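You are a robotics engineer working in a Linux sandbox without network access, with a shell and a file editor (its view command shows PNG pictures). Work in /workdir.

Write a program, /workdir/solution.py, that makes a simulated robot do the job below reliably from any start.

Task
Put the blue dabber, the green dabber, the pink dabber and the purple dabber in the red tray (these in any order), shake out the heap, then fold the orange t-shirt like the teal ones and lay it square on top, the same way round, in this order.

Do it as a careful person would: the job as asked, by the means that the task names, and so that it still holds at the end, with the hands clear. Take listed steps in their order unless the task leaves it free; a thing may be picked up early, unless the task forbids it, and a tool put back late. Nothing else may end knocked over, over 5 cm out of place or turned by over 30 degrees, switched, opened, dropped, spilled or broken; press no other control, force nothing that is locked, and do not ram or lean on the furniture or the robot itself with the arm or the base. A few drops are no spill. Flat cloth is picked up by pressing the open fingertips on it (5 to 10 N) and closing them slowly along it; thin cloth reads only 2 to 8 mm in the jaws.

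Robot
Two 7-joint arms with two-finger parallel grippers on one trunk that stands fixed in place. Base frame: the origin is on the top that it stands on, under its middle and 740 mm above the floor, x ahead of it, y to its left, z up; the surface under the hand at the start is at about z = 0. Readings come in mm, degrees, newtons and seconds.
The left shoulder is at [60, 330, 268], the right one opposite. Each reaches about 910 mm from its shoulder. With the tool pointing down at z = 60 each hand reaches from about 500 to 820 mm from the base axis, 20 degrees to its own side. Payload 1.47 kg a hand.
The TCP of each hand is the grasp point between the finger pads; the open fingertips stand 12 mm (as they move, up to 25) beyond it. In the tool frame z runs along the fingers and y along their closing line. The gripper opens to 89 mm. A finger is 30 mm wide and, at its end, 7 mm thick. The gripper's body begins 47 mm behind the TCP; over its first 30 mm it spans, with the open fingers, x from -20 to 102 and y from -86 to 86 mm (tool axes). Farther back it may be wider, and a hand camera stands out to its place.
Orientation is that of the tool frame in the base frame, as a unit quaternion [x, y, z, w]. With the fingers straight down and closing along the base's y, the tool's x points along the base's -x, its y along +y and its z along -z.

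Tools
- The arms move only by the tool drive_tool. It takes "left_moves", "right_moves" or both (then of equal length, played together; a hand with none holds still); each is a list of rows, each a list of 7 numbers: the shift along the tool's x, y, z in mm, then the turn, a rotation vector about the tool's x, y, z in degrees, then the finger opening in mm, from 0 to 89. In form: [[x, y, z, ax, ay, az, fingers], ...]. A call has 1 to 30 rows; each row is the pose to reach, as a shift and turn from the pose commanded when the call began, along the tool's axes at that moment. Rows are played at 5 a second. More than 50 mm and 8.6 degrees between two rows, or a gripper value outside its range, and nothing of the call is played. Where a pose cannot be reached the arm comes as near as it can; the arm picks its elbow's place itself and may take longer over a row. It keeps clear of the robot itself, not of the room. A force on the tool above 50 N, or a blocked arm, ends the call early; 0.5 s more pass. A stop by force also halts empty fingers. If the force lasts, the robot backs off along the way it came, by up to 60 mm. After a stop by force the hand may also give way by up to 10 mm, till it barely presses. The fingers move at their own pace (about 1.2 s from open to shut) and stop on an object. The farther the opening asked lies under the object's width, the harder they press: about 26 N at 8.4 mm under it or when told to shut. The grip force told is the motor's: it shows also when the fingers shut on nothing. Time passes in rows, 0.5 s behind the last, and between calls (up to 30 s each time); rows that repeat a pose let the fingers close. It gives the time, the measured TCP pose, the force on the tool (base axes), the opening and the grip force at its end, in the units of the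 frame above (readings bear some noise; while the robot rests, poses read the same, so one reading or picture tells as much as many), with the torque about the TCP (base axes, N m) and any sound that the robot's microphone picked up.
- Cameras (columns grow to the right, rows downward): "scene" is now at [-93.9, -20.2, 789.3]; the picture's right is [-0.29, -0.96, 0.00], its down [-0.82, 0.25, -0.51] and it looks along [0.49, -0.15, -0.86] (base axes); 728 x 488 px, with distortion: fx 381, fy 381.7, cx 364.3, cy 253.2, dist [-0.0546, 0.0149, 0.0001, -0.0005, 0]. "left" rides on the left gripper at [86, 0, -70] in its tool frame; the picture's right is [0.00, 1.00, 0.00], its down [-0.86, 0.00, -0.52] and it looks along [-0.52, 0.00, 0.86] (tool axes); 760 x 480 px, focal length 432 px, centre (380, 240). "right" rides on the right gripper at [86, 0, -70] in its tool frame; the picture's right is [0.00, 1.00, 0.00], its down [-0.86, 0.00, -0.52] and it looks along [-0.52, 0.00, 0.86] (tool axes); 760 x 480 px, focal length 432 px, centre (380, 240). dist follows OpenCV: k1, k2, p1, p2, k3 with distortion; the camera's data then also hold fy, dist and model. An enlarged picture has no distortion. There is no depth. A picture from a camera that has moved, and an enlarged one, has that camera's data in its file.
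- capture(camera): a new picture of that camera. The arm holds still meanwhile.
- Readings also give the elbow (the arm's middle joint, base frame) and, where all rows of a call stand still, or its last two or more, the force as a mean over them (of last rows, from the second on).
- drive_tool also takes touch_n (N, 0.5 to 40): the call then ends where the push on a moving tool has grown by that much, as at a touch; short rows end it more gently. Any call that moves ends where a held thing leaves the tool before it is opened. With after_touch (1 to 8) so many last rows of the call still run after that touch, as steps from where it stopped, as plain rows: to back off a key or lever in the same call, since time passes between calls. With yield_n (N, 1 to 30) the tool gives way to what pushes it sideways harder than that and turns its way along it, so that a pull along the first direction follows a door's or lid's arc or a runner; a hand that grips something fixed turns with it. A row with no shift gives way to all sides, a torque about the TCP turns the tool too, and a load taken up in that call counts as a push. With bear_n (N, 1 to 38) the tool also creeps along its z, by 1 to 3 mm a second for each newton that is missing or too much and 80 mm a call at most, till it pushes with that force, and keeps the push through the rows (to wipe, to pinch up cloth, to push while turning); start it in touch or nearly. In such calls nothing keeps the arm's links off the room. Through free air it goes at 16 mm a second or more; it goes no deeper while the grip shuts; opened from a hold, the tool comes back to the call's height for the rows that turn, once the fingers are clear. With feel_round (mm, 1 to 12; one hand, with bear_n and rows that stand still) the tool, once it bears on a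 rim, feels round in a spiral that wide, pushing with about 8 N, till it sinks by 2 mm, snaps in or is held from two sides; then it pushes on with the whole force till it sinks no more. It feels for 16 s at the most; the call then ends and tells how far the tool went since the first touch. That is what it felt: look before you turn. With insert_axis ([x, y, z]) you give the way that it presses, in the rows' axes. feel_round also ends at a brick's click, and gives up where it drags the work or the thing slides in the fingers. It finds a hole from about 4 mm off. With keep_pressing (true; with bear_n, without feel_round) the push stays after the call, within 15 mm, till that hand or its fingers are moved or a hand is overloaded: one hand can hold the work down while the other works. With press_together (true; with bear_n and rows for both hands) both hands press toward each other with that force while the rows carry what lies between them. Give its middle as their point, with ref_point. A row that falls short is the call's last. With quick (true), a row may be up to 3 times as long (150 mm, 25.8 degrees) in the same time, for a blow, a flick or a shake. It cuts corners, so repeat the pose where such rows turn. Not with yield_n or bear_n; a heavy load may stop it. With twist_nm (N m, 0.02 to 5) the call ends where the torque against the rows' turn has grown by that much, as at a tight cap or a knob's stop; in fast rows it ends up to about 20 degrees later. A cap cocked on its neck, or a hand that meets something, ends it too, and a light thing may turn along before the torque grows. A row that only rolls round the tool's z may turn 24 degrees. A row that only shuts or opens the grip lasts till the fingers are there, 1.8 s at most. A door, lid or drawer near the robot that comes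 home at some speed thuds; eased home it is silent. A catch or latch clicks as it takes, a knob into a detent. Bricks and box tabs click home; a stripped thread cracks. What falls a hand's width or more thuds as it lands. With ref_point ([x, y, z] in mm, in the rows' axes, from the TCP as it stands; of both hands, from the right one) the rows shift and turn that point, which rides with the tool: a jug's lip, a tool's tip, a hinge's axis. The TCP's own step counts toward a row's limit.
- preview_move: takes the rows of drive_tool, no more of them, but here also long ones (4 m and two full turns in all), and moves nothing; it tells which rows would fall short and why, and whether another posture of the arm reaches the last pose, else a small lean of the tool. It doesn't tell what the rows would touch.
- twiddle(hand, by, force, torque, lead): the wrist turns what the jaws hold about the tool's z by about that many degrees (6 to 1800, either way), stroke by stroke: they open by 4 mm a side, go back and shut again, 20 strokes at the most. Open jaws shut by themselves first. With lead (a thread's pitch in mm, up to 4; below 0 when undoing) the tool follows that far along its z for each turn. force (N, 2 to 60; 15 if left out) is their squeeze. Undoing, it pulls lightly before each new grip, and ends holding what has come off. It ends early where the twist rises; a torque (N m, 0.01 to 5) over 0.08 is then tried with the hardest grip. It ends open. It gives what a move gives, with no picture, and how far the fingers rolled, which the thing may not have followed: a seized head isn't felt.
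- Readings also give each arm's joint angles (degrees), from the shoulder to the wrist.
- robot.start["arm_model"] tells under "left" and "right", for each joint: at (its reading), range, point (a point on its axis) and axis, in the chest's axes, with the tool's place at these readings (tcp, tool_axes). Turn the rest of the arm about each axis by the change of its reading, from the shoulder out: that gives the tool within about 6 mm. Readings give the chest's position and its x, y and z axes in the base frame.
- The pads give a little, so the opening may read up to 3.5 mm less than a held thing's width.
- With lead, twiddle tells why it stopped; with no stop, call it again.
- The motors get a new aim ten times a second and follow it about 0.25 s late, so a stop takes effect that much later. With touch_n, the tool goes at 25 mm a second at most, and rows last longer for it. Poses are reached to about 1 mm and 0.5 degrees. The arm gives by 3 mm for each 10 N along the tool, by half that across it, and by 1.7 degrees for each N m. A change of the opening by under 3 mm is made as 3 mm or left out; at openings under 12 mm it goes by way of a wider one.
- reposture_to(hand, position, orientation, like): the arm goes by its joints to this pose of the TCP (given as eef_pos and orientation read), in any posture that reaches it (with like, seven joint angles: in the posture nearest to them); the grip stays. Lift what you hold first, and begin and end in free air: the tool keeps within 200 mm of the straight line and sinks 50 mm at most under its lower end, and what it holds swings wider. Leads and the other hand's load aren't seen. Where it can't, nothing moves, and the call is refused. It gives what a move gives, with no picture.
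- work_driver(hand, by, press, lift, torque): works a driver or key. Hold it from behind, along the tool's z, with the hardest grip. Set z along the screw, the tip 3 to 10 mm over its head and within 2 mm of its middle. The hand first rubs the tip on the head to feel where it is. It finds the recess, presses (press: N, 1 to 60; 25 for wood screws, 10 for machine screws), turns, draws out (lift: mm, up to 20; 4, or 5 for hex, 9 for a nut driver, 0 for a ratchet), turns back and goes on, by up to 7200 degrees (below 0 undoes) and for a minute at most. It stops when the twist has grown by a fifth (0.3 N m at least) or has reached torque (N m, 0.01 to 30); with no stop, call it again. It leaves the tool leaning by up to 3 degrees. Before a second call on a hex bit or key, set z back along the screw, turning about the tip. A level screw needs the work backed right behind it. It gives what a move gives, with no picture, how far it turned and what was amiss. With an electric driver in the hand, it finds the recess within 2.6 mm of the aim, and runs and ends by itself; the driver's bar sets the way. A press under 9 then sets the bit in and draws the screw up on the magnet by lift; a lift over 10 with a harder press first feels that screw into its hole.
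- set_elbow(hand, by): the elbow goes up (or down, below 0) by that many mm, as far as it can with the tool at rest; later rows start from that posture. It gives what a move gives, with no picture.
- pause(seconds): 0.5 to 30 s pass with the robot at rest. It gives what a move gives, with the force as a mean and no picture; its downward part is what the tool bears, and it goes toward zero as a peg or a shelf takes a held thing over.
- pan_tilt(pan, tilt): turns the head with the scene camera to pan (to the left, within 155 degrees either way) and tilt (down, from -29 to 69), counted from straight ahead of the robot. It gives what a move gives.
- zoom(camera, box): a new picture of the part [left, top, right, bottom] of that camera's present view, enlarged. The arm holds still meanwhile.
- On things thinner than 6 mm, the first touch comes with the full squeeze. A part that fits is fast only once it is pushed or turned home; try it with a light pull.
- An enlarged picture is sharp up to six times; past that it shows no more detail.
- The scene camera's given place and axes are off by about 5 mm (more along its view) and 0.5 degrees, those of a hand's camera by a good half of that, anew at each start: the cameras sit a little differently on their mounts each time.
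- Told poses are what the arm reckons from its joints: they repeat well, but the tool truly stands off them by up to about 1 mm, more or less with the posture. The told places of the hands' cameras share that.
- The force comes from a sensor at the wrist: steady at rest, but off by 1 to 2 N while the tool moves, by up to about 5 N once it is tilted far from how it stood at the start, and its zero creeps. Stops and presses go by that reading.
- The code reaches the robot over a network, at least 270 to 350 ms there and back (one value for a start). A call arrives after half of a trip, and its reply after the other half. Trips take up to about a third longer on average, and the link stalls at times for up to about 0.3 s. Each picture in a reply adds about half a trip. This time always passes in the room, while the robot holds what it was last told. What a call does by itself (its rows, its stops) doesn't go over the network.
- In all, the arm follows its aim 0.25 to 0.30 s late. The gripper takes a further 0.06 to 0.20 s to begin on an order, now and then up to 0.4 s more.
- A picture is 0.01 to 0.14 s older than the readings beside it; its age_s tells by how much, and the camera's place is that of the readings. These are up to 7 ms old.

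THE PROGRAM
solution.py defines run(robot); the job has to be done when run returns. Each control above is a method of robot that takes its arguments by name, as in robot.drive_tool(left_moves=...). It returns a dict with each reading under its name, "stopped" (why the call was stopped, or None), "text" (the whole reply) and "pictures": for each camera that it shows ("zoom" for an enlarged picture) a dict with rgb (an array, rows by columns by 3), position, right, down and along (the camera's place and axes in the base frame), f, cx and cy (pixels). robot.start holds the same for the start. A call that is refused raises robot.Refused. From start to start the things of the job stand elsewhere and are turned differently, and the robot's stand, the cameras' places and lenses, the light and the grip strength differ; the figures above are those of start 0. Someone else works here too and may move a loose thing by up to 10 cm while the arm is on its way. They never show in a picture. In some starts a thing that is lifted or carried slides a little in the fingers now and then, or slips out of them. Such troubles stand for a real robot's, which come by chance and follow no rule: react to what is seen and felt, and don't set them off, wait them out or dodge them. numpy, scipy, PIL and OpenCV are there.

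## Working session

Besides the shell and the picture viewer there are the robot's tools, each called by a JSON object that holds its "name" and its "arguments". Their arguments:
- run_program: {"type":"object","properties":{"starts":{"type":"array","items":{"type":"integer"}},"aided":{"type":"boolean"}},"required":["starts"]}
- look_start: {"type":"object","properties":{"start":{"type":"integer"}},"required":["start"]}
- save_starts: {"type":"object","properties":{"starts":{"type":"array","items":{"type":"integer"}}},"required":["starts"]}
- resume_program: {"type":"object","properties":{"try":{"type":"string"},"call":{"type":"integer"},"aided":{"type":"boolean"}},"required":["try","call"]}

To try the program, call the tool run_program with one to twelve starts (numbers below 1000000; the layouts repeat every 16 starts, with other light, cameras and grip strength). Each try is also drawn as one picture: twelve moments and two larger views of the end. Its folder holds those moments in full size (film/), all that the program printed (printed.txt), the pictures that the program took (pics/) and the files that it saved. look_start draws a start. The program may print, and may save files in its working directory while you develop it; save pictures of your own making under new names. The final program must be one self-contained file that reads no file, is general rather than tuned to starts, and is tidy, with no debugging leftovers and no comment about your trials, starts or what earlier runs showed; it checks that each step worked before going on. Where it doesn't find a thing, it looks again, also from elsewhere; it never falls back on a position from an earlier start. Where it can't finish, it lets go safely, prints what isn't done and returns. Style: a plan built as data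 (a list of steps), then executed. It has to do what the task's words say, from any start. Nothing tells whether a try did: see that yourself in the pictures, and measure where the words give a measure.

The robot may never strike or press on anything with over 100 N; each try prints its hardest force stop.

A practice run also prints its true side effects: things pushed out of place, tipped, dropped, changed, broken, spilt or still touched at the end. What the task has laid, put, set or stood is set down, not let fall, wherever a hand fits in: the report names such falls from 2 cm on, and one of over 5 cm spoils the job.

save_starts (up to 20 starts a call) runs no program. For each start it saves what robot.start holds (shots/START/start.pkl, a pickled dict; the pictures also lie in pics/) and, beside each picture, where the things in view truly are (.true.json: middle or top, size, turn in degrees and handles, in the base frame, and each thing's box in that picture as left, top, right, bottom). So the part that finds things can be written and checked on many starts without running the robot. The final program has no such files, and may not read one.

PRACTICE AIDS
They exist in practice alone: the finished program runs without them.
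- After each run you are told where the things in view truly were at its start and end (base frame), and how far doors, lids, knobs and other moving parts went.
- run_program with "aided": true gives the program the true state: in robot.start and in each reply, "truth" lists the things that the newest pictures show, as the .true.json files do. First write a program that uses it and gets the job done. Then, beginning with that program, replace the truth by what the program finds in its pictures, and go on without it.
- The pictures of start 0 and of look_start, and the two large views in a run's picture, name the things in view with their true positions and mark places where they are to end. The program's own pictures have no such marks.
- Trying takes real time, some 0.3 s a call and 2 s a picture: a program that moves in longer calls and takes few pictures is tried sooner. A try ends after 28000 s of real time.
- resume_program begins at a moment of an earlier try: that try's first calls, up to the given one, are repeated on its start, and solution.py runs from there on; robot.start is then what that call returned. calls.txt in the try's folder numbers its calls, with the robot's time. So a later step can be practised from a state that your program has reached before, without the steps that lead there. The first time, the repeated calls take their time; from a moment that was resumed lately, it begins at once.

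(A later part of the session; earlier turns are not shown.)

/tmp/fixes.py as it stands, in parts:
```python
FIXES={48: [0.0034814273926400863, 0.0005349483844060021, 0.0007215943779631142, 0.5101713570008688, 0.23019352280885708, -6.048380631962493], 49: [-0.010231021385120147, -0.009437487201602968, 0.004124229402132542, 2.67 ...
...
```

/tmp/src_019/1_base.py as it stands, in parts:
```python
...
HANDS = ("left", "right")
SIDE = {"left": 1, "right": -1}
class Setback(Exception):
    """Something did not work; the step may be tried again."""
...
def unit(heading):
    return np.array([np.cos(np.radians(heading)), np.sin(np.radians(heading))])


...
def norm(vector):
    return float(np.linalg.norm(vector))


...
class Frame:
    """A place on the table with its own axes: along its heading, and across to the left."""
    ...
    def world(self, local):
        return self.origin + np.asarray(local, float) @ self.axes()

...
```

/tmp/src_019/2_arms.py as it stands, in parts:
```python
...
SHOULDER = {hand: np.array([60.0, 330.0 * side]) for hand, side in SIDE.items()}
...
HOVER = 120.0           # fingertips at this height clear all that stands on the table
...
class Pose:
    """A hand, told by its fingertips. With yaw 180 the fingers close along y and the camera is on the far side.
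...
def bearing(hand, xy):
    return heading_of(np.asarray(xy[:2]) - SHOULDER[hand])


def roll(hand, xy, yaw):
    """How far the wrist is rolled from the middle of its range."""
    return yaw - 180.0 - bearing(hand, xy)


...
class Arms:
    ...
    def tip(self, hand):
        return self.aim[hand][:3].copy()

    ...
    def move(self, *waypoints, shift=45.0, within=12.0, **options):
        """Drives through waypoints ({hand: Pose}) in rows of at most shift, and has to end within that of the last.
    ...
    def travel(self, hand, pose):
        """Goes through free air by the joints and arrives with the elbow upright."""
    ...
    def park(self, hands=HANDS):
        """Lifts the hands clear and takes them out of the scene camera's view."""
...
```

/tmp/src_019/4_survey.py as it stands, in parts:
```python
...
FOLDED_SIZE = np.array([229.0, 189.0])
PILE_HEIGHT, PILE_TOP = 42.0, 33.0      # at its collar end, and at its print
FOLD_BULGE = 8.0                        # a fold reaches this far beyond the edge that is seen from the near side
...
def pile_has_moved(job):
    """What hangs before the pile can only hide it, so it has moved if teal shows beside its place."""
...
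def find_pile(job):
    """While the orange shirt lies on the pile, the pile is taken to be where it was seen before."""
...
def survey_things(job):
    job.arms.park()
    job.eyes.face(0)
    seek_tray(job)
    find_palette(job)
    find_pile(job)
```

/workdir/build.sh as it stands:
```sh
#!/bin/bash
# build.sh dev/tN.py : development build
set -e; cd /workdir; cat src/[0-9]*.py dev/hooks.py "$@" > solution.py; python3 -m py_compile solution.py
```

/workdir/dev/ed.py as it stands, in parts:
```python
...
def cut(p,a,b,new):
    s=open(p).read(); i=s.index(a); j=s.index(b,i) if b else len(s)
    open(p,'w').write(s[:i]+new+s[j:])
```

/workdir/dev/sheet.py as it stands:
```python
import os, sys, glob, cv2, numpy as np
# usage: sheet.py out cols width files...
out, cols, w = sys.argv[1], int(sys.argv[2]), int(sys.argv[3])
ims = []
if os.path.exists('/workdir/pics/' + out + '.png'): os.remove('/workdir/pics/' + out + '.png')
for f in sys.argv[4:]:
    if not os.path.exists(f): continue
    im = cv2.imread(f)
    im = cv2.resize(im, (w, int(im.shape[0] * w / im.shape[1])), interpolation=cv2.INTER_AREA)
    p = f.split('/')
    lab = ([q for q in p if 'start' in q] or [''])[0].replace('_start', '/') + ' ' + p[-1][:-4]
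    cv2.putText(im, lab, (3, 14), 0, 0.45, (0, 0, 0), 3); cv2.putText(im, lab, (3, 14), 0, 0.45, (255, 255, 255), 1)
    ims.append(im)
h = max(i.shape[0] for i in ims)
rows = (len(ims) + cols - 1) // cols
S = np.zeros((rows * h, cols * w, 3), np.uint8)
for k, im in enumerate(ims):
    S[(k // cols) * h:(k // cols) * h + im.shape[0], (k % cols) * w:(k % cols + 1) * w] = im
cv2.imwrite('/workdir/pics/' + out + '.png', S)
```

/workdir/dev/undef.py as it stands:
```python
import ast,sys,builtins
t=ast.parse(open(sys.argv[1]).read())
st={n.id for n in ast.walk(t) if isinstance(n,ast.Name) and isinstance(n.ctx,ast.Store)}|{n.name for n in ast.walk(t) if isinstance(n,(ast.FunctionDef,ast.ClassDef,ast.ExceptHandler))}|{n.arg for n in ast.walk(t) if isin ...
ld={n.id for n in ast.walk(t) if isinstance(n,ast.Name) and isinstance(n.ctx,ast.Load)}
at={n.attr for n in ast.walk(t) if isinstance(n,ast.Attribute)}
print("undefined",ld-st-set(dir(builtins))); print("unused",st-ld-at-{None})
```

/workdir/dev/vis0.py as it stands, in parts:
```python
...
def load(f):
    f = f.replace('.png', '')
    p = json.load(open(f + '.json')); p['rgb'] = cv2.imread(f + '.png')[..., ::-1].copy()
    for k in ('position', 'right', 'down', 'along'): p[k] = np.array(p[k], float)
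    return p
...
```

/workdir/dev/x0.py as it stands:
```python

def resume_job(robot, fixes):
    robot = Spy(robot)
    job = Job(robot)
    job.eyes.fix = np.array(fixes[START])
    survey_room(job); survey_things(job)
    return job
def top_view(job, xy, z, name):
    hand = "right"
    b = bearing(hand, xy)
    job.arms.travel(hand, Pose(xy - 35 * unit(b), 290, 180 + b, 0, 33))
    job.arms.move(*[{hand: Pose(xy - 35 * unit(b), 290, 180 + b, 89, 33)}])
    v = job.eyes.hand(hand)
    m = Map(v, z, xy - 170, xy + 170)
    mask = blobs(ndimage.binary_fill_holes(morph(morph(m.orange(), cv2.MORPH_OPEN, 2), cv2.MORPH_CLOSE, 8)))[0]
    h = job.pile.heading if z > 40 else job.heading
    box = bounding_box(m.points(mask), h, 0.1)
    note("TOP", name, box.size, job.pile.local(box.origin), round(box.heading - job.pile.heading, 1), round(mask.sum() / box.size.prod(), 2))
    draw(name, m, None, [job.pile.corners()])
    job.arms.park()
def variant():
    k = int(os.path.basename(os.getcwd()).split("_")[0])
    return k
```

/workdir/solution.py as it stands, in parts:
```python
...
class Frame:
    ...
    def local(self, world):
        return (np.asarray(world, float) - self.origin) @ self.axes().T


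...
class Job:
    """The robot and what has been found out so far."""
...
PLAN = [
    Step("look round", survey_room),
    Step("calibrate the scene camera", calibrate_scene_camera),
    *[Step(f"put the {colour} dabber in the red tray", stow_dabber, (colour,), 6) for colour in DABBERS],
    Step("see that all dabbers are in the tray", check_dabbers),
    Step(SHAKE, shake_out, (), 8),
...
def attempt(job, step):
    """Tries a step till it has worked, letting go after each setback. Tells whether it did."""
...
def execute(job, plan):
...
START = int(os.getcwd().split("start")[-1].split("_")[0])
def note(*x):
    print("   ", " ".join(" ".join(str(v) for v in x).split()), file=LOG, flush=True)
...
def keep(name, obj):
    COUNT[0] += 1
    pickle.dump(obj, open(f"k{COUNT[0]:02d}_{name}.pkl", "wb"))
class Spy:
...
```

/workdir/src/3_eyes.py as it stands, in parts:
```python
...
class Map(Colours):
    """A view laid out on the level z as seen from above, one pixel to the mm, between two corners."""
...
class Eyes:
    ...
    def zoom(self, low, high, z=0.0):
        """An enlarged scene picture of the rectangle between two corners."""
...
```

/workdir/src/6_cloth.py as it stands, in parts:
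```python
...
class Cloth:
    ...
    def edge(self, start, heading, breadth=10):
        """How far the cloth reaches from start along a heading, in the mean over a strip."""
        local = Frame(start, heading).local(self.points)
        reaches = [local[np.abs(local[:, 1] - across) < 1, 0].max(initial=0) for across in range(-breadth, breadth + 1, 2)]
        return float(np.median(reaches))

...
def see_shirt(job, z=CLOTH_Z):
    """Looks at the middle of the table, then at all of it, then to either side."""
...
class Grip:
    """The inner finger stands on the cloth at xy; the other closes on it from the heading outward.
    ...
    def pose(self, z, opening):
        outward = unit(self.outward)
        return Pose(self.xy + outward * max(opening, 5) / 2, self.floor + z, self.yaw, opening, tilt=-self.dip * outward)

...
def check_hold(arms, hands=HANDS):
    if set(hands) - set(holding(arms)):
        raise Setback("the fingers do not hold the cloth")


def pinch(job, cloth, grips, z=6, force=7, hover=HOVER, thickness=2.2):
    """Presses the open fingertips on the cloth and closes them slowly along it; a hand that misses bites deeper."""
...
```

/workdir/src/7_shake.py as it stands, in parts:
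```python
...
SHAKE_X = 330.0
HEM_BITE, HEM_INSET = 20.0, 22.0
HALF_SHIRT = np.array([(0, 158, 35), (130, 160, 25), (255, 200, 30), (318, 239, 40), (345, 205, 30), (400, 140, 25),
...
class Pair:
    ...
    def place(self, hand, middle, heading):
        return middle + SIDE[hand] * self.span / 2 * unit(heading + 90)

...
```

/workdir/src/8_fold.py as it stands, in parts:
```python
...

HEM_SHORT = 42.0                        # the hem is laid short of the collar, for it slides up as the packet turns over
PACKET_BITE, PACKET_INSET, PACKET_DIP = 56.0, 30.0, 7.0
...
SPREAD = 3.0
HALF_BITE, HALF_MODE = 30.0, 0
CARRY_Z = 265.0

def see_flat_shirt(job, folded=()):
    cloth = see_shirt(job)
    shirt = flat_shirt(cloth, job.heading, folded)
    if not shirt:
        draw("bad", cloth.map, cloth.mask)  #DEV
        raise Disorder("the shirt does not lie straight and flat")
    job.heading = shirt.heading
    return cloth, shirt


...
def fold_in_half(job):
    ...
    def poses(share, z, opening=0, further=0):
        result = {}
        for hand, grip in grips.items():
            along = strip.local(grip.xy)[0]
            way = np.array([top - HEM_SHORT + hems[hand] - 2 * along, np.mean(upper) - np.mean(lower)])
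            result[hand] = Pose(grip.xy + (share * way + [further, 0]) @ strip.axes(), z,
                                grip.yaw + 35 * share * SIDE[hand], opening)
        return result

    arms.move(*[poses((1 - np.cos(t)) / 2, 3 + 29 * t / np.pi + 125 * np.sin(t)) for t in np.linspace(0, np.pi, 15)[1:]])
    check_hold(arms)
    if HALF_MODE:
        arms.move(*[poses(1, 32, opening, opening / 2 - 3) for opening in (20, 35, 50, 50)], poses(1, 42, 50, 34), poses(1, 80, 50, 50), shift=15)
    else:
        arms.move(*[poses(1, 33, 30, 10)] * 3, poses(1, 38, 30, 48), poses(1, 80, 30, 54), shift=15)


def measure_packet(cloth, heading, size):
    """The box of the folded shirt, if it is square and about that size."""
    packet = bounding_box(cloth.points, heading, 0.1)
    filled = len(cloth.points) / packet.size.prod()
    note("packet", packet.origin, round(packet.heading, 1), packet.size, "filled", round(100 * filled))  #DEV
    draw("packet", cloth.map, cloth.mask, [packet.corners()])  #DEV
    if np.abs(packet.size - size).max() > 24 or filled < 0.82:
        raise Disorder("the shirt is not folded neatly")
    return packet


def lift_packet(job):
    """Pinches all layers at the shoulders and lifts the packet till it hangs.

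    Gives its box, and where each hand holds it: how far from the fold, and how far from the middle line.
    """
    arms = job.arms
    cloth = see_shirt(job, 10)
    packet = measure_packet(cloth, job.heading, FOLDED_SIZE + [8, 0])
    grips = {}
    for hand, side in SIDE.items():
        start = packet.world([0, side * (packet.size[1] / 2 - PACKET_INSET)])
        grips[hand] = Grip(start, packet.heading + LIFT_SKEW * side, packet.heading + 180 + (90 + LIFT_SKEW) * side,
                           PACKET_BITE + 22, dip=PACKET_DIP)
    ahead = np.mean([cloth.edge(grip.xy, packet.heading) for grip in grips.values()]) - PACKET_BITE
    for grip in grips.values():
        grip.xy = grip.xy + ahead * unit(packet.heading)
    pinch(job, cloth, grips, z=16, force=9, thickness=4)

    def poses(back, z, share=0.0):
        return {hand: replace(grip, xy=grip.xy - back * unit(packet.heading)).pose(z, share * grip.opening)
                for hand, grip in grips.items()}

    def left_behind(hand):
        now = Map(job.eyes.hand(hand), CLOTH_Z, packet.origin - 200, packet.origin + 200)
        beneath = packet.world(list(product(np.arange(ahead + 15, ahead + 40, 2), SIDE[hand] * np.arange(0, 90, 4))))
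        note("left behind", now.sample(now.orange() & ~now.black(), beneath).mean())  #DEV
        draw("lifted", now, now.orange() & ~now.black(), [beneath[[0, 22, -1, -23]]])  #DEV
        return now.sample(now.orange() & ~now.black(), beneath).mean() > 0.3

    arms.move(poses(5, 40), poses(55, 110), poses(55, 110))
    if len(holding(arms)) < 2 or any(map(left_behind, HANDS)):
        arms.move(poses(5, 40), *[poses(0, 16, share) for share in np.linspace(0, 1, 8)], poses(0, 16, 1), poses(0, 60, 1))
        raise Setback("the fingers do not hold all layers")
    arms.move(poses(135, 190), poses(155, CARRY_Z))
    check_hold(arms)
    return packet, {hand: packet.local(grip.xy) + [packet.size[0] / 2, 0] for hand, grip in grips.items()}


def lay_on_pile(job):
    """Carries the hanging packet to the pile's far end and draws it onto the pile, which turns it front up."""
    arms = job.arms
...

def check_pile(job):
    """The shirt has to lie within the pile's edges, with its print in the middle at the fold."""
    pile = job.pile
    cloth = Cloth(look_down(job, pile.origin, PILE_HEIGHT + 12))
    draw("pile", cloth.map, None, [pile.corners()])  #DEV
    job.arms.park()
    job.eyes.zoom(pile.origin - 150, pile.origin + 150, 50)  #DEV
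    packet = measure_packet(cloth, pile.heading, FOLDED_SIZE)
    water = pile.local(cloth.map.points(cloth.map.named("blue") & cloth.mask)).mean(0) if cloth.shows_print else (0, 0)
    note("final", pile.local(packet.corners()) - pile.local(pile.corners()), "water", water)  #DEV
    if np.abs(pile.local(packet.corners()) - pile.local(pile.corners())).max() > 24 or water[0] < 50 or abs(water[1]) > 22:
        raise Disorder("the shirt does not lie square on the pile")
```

```bash
cd /workdir && cp -r src /tmp/src_029 && cat dev/ed.py && python3 - <<'EOF'
s=open('/workdir/src/8_fold.py').read()
a=s.index('HEM_SHORT = 42.0'); b=s.index('def see_flat_shirt')
s=s[:a]+'''HEM_BEYOND = 8.0        # the hem is laid past the collar, for the fold rolls toward the hem when the packet turns over
FOLD_ROLL = 20.0
HEM_BITE, PACKET_BITE = 26.0, 36.0
CARRY_Z = 280.0


'''+s[b:]
s=s.replace("HALF_BITE","HEM_BITE").replace("top - HEM_SHORT","top + HEM_BEYOND")
a=s.index('    arms.move(*[poses((1 - np.cos(t)) / 2, 3 + 29'); b=s.index('def measure_packet')
s=s[:a]+'''    arms.move(*[poses((1 - np.cos(t)) / 2, 3 + 25 * t / np.pi + 135 * np.sin(t)) for t in np.linspace(0, np.pi, 15)[1:]])
    check_hold(arms)
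    arms.move(*[poses(1, 28, 26, 8)] * 3, poses(1, 28, 26, 42), poses(1, 80, 26, 48), shift=15)


'''+s[b:]
a=s.index('def lift_packet'); b=s.index('def check_pile')
s=s[:a]+'''def lift_packet(job):
    """Pinches the packet at its fold and lifts it till it hangs with its front toward the robot.

    Gives the place between the hands, and how far each hand is from the middle line.
    """
    arms = job.arms
    cloth = see_shirt(job, 10)
    packet = measure_packet(cloth, job.heading, FOLDED_SIZE - [FOLD_ROLL - FOLD_BULGE, 0])
    back = packet.heading + 180
    grips = {}
    for hand, side in SIDE.items():
        start = packet.world([0, side * (packet.size[1] / 2 - 30)])
        grips[hand] = Grip(start + (cloth.edge(start, back) - PACKET_BITE) * unit(back), back, back + 90 * side,
                           PACKET_BITE + 20, dip=7)
    pinch(job, cloth, grips, z=16, force=9, thickness=4)
    arms.move(*[{hand: replace(grip, xy=grip.xy - ahead * unit(back)).pose(z, 0) for hand, grip in grips.items()}
                for ahead, z in ((5, 40), (50, 110), (110, 190), (120, CARRY_Z))])
    check_hold(arms)
    left, right = (arms.tip(hand)[:2] for hand in HANDS)
    job.eyes.zoom((left + right) / 2 - 170, (left + right) / 2 + 170, 120)  #DEV
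    return Frame((left + right) / 2, packet.heading), norm(left - right) / 2


def lay_on_pile(job):
    """Carries the hanging packet to the pile's near end and drapes it on from there, which turns it front up."""
    arms = job.arms
    survey_things(job)
    lifted, spread = lift_packet(job)
    first, last, low = -FOLDED_SIZE[0] / 2 - 16, FOLDED_SIZE[0] / 2 - PACKET_BITE + 6, PILE_HEIGHT + 17

    def poses(place, along, z, opening=0, trail=0):
        """Both hands across a place, the fingers trailing by an angle, each wrist rolled no further than it can."""
        result = {}
        for hand, side in SIDE.items():
            xy, yaw = place.world([along, side * (spread + 3)]), place.heading + 180 + 90 * side
            yaw += np.clip(roll(hand, xy, yaw), -165, 165) - roll(hand, xy, yaw)
            result[hand] = Pose(xy, z, yaw, opening, tilt=-trail * unit(place.heading))
        return result

    for _ in range(3):
        pile = job.pile
        way = [poses(Frame(lifted.origin + k * (pile.world([first, 0]) - lifted.origin),
                           lifted.heading + k * (pile.heading - lifted.heading)), 0, CARRY_Z, trail=15 * k)
               for k in np.linspace(0, 1, 7)]
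        arms.move(*way[1:])
        check_hold(arms)
        if not pile_has_moved(job):
            break
        arms.move(*way[-2::-1])
        find_pile(job)
    else:
        raise Setback("the pile does not stay in place")
    arms.move(poses(pile, first, 236, trail=15), poses(pile, -30, 168, trail=10), poses(pile, last - 20, low + 20),
              poses(pile, last, low), shift=25)
    job.eyes.zoom(pile.origin - 170, pile.origin + 170, 50)  #DEV
    arms.move(*[poses(pile, last - 6 + opening / 2, low, opening) for opening in (20, 32, 44, 44)])
    arms.move(poses(pile, last + 30, low + 8, 44), poses(pile, last + 56, low + 10, 44), poses(pile, last + 58, HOVER, 44), shift=15)


def look_down(job, xy, z):
    """A map of a place from the camera of the further hand, held straight above it."""
    arms = job.arms
    arms.park()
    other, hand = sorted(HANDS, key=lambda hand: norm(xy - SHOULDER[hand]))
    arms.travel(other, Pose(SHOULDER[other] + [200, 215 * SIDE[other]], 270, 180))
    toward = bearing(hand, xy)
    reach = min(norm(xy - SHOULDER[hand]) - 35, 760)
    above = Pose(SHOULDER[hand] + reach * unit(toward), 290, 180 + toward, 89, 33)
    arms.travel(hand, above)
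    arms.move({hand: above})
    view = job.eyes.hand(hand)
    arms.park([hand])
    return Map(view, z, xy - 190, xy + 190)


'''+s[b:]
open('/workdir/src/8_fold.py','w').write(s)
EOF
grep -h -o "side_wall.*" src/*.py | head; python3 - <<'EOF'
import glob,re
for d in sorted(glob.glob('/workdir/runs/029_*'))+sorted(glob.glob('/workdir/runs/019_*')):
    t=open(d+'/log.txt').read()
    import pickle
    print(d[-2:], int(d[-2:])%16, re.findall(r'pile \[.*?\] \S{5}',t)[0], pickle.load(open(d+'/k01_fix.pkl','rb'))[1])
EOF
```

```text
def sub(p, *pairs):
    s=open(p).read()
    for a,b in pairs:
        assert s.count(a)==1,(p,a,s.count(a))
        s=s.replace(a,b)
    open(p,'w').write(s)
def cut(p,a,b,new):
    s=open(p).read(); i=s.index(a); j=s.index(b,i) if b else len(s)
    open(p,'w').write(s[:i]+new+s[j:])
side_wall = SHOULDER["left"][1] + 2 * ELBOW_ROOM
side_wall - SHOULDER[hand][1]) - ELBOW_ROOM
side_wall = table_edge(view, 1, (560, 950), (job.far_edge - 300, job.far_edge - 20))
side_wall)), job.eyes.scene,
side_wall))
80 0 pile [365.2 312.9] 29.63 556.0
81 1 pile [333.9 339.5] -8.71 558.0
82 2 pile [382.9 362.9] -26.6 556.0
83 3 pile [475.4 349.8] -19.6 658.0
84 4 pile [370.4 355.6] -27.4 608.0
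85 5 pile [349.2 256.1] 13.46 556.0
87 7 pile [382.7 296.4] -0.50 608.0
88 8 pile [436.3 323.2] -14.3 608.0
91 11 pile [490.7 364.7] -5.24 656.0
93 13 pile [464. 310.5] 2.642 606.0
94 14 pile [441.1 318.7] 2.091 658.0
95 15 pile [440. 256.9] -13.6 656.0
64 0 pile [366. 312.] 29.86 558.0
65 1 pile [332.2 337.6] -8.60 556.0
66 2 pile [383. 363.1] -26.6 556.0
67 3 pile [476.1 351.2] -19.7 658.0
68 4 pile [372.4 357.7] -27.7 608.0
69 5 pile [350.3 257.4] 13.44 558.0
70 6 pile [449.4 337.4] 27.10 658.0
71 7 pile [381.6 294.3] -0.40 608.0
73 9 pile [402.4 302.3] -19.8 608.0
74 10 pile [403.8 330.2] 8.847 606.0
75 11 pile [490.1 364.1] -5.11 658.0
76 12 pile [435. 380.3] -21.4 608.0
```

```bash
cd /workdir && cat dev/lib.py | head -60; python3 dev/sheet.py b 2 728 runs/030_start82/film/*0[5-8]*; ls runs/030_start82/film
```

```text
# loads the src modules for offline tests
import glob, json, os, sys, cv2, numpy as np
sys.path.insert(0, '/workdir/dev')
for f in sorted(glob.glob('/workdir/src/[0-9]*.py')):
    exec(compile(open(f).read(), f, 'exec'))
from vis0 import load, save, top
np.set_printoptions(suppress=True, precision=1, linewidth=220)
QUIET = [False]
def note(*x):
    if not QUIET[0]: print("   ", *x)
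DRAWN = []
def draw(name, m, mask=None, lines=(), dots=(), text=""):
    im = np.ascontiguousarray(m.rgb[..., ::-1])
    if mask is not None:
        cs, _ = cv2.findContours(mask.astype(np.uint8), cv2.RETR_LIST, cv2.CHAIN_APPROX_NONE)
        cv2.drawContours(im, cs, -1, (0, 160, 0), 1)
    for l in lines:
        cv2.polylines(im, [np.round((m.high - np.array(l))[:, ::-1]).astype(np.int32)], True, (255, 0, 0), 1)
    for k, d in enumerate(dots):
        cv2.circle(im, tuple(int(v) for v in (m.high - d)[::-1]), 4, (255, 0, 255) if k else (0, 0, 0), -1)
    cv2.putText(im, text, (3, im.shape[0] - 8), 0, 0.6, (0, 0, 0), 2)
    DRAWN.append(im)
def sheet(name, cols, w, ims=None):
    ims = [cv2.resize(i, (w, int(i.shape[0] * w / i.shape[1])), interpolation=cv2.INTER_AREA) for i in (ims or DRAWN)]
    h = max(i.shape[0] for i in ims); rows = (len(ims) + cols - 1) // cols
    S = np.zeros((rows * h, cols * w, 3), np.uint8)
    for k, im in enumerate(ims): S[(k // cols) * h:(k // cols) * h + im.shape[0], (k % cols) * w:(k % cols + 1) * w] = im
    cv2.imwrite(f'/workdir/pics/{name}.png', S); DRAWN.clear()
def truth(n):
    out = {}
    for f in glob.glob(f'/workdir/shots/{n % 16}/pics/*.true.json'):
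        for o in json.load(open(f))['things']: out[o['name']] = o
    return out
import pickle
PILES={0:(365,315,118),1:(332,339,80),2:(381,364,62),3:(475,351,69),4:(369,358,62),5:(349,259,102),6:(448,339,116),7:(381,295,89),8:(436,324,74),9:(402,303,69),12:(433,380,67),14:(442,321,91)}
def run_views(d, kind='zoom'):
    fix, fe = pickle.load(open(glob.glob(f'/workdir/runs/{d}/k*_fix.pkl')[0],'rb'))
    return [(f, fix, fe) for f in sorted(glob.glob(f'/workdir/runs/{d}/pics/*{kind}.png'))]
class E:
    def __init__(s,v): s.v=v
    def map(s,low,high,z): return Map(s.v,z,low,high)
def shirt_views(d):
    """see_shirt pictures of a run (arms parked): first of each pair with the same window"""
    last=-9
    for f,fix,fe in run_views(d):
        p=load(f); v=View(p,fix)
        c=v.on_plane(np.array(v.hue.shape[::-1])/2,0); w=norm(v.on_plane([0,244],0)-v.on_plane([727,244],0))
        if abs(c[1])<30 and w>650:
            try: cl=Cloth(E(v),(30,-340),(fe+30,340))
            except Setback: continue
            white=(cl.map.saturation<0.2)[60:-200,150:-150].mean()+cl.map.black()[60:-200,150:-150].mean()
            if white<0.04 or len(cl.points)>130000: yield f,cl
00_0s.png
01_24s.png
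02_43s.png
03_64s.png
04_88s.png
05_113s.png
06_137s.png
07_175s.png
08_224s.png
09_282s.png
10_326s.png
11_378s.png
```

```bash
cd /workdir && python3 - <<'EOF'
exec(open('dev/ed.py').read())
cut('src/8_fold.py','def look_down','def check_pile','''def look_down(job, xy, z):
    """A map of a place from the nearer hand's camera, which is turned to look straight down on it."""
    arms = job.arms
    hand, other = sorted(HANDS, key=lambda hand: norm(xy - SHOULDER[hand]))
    arms.park([other])
    toward = bearing(hand, xy)
    above = Pose(Frame(xy, toward).world([20, -29]), 290, toward + 340, 89, lean=-31)
    arms.travel(hand, above)
    arms.move({hand: above})
    return Map(job.eyes.hand(hand), z, xy - 190, xy + 190)


''')
EOF
cat > dev/t3.py <<'EOF'

ROUNDS = 5
FRESH_STARTS = 0
def report(job):
    for t in job.arms.robot.truth or []:
        if "orange" in t["name"]: note("T", job.pile.local(np.array(t["corners"])[:, :2]).round(), "neck", job.pile.local(t["neck"][:2]).round(), t["neck"][2], "own", job.pile.local(np.array(t["own_corners"])[:, :2]).round(), t["top_z"])
def run(robot):
    global HEM_BEYOND, PACKET_BITE
    if START % 2: HEM_BEYOND, PACKET_BITE = 0, 30
    robot = Spy(robot)
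    job = Job(robot)
    for s in PLAN[7:]: s.tries = 2
    for s in PLAN[:2]: attempt(job, s)
    keep("fix", (job.eyes.fix, job.far_edge))
    execute(job, PLAN[2:])
    job.eyes.zoom(job.pile.origin - 150, job.pile.origin + 150, 50); report(job)
EOF
./build.sh dev/t3.py && python3 dev/undef.py solution.py
```

```text
undefined set()
unused {'__getattr__', 'run'}
```

```bash
cd /workdir && cat > dev/x1.py <<'EOF'

def report(job):
    for t in job.arms.robot.truth or []:
        if "orange" in t["name"]: note("T", job.pile.local(np.array(t["corners"])[:, :2]).round(), "neck", job.pile.local(t["neck"][:2]).round(), t["neck"][2], "own", job.pile.local(np.array(t["own_corners"])[:, :2]).round(), t["top_z"])
def run(robot):
    job = resume_job(robot, FIXES)
    for s in PLAN: s.tries = 1; s.back_to = None
    execute(job, PLAN[-3:-1]); report(job)
EOF
./build.sh /tmp/fixes.py dev/x0.py dev/x1.py && echo ok
```

```text
ok
```

{"name": "resume_program", "arguments": {"try": "029_start82", "call": 170, "aided": true}}

```text
start 82: the program ran to its end; ended at 381 s after 33 calls; force stops 0; side effects: none; picture: runs/031_start82/film.png
truly, at the start (base frame, mm): dabber middle [411.0, -395.0, 31.0], turned 112.0 degrees; red tray top [241.0, -291.0, 4.0], turned 114.0 degrees; dabber middle [441.0, -470.0, 31.0], turned 112.0 degrees; dabber middle [478.0, -369.0, 31.0], turned 112.0 degrees; dabber middle [507.0, -443.0, 31.0], turned 112.0 degrees; orange t-shirt middle [305.0, 13.0, 33.0], its own corners (two of the hem, then the upper outer ends) [[231.0, 15.0, 2.0], [295.0, 20.0, 2.0], [346.0, -84.0, 1.0], [248.0, 91.0, 1.0]], the middle of its top edge [394.0, -4.0, 2.0], 20% lying open; white palette middle [459.0, -419.0, 5.0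], turned -68.0 degrees; red tray middle [241.0, -291.0, 15.0], turned 114.0 degrees; grey shirt tray middle [136.0, -561.0, 43.0], turned 89.0 degrees
truly, at the end (base frame, mm): dabber middle [196.0, -266.0, 31.0], turned 147.0 degrees; red tray top [241.0, -291.0, 4.0], turned 114.0 degrees; dabber middle [227.0, -331.0, 31.0], turned 129.0 degrees; dabber middle [252.0, -242.0, 31.0], turned 142.0 degrees; dabber middle [282.0, -309.0, 31.0], turned 132.0 degrees; orange t-shirt middle [392.0, 360.0, 53.0], its own corners (two of the hem, then the upper outer ends) [[291.0, 323.0, 46.0], [353.0, 449.0, 45.0], [334.0, 349.0, 59.0], [370.0, 417.0, 53.0]], the middle of its top edge [278.0, 425.0, 41.0], 33% lying open; folded teal t-shirt middle [381.0, 364.0, 31.0], turned 62.0 degrees; folded teal t-shirt middle [372.0, 360.0, 10.0], turned 60.0 degrees; white palette middle [459.0, -419.0, 5.0], turned -68.0 degrees; red tray middle [241.0, -291.0, 15.0], turned 114.0 degrees; grey shirt tray middle [136.0, -561.0, 43.0], turned 89.0 degrees
Done.
```

```bash
cd /workdir && cut -c1-200 runs/031_start82/log.txt | tail -20; python3 dev/sheet.py b 4 420 $(ls runs/031_start82/pics/*zoom.png | tail -3) runs/031_start82/d*pile.png
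```

```text
#18 drive pinch t=346/33 |l [312,54,41] w55.7 F[0,0,0] e[104,284] j8,146 |r [299,-77,41] w55.9 F[0,0,0] e[89,-296] j10,157 
#19 drive pinch t=349/52 |l [340,50,33] w8.4 F[-2,-1,10] e[124,271] j7,145 |r [326,-78,33] w8.4 F[-3,2,8] e[110,-285] j8,156 
#20 drive lift_packet t=352/69 |l [458,42,299] w7.9 F[0,-2,0] e[92,304] j5,123 |r [444,-92,300] w7.7 F[0,1,0] e[61,-325] j4,131 
    truth [[465, -88, 107], [472, 38, 108], [450, -64, 148], [469, 19, 144]] neck [436.0, -16.0, 60.0] open 0.09 top 298.0 mid [458.0, -24.0, 192.0] corners [[504, 63], [453, 66], [434, -113], [492, -
#22 drive lay_on_pile t=356/97 |l [303,482,301] w7.7 F[-2,-4,0] e[-56,383] j-27,57 |r [240,346,295] w7.7 F[2,2,-3] e[144,-189] j24,154 
    truth [[238, 386, 108], [301, 478, 107], [249, 398, 150], [299, 449, 151]] neck [268.0, 431.0, 64.0] open 0.09 top 300.0 mid [267.0, 427.0, 195.0] corners [[338, 488], [295, 518], [203, 368], [238
    beside 0.0
#24 drive lay_on_pile t=360/137 |l [490,389,81] w7.9 F[-3,-2,4] e[153,319] j-32,51 |r [427,262,81] w7.9 F[-1,2,4] e[212,-102] j5,167 
    truth [[291, 322, 46], [354, 449, 46], [335, 349, 60], [371, 416, 53]] neck [276.0, 423.0, 40.0] open 0.3 top 78.0 mid [390.0, 361.0, 54.0] corners [[504, 414], [334, 499], [248, 327], [427, 237]]
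#26 drive lay_on_pile t=363/158 |l [504,382,79] w44.4 F[0,-1,1] e[163,313] j-30,50 |r [442,254,78] w43.9 F[0,0,1] e[215,-105] j5,167 
#27 drive lay_on_pile t=366/167 |l [542,363,141] w44.4 F[0,0,0] e[159,309] j-33,54 |r [479,234,139] w43.9 F[0,0,1] e[220,-123] j4,166 
    STEP see that it lies square on the pile
#28 repos park t=370/171 |r [430,-380,296] w43.9 F[0,0,0] e[6,-324] j-1,-8 
#29 repos look_down t=373/173 |l [418,336,312] w44.4 F[0,0,0] e[129,328] j-14,164 
#30 drive look_down t=375/174 |l [418,336,312] w88.3 F[0,0,0] e[129,328] j-14,164 
#32 repos park t=380/178 |l [430,380,295] w88.3 F[0,0,0] e[7,324] j-1,-8 
    truth [[291, 323, 46], [353, 449, 45], [334, 349, 59], [370, 417, 53]] neck [278.0, 425.0, 41.0] open 0.33 top 76.0 mid [392.0, 360.0, 53.0] corners [[523, 391], [338, 501], [248, 329], [445, 235]
    packet [378. 365.9] -28.7 [244.5 210.4] filled 93
    final [[ 5.6 7.1] [ -9.7 15.6] [-17.1 -5.7] [ -1.7 -14.2]] water [52.9 -0.7]
    T [[ 112. 88.] [-102. 103.] [-105. -91.] [ 113. -86.]] neck [-122. 9.] 41.0 own [[-64. -77.] [-65. 64.] [-37. -34.] [-36. 43.]] 76.0
```

View /workdir/pics/b.png

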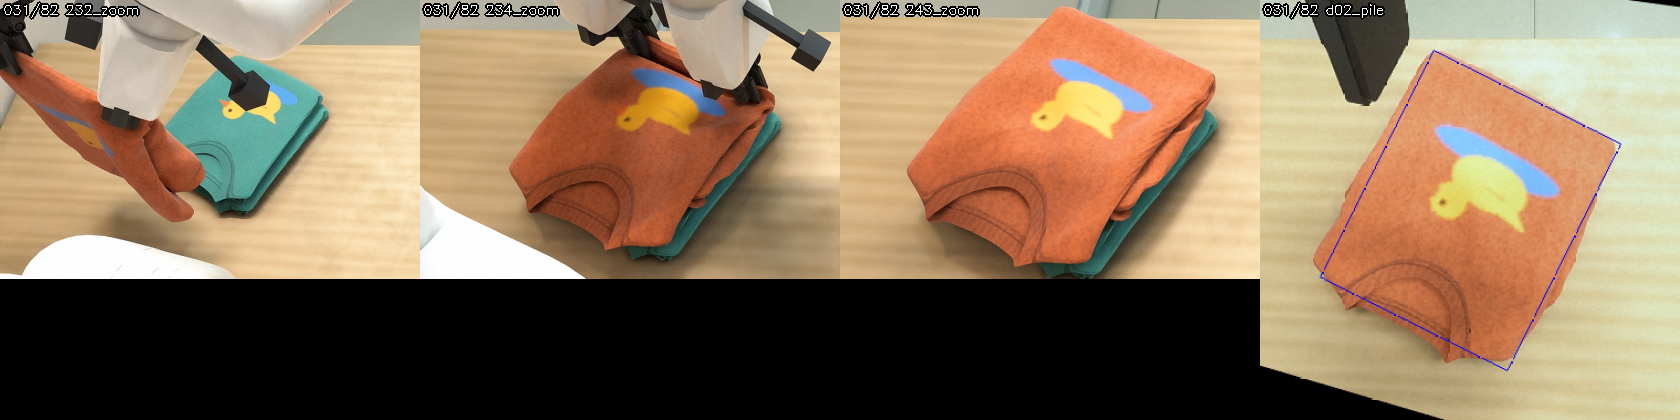

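```bash
cd /workdir && sed -i 's/poses(pile, first, 236, trail=15), poses(pile, -30, 168, trail=10)/poses(pile, first, 220, trail=15), poses(pile, -30, 155, trail=10)/' src/8_fold.py && ./build.sh dev/t3.py && echo ok
```

```text
ok
```

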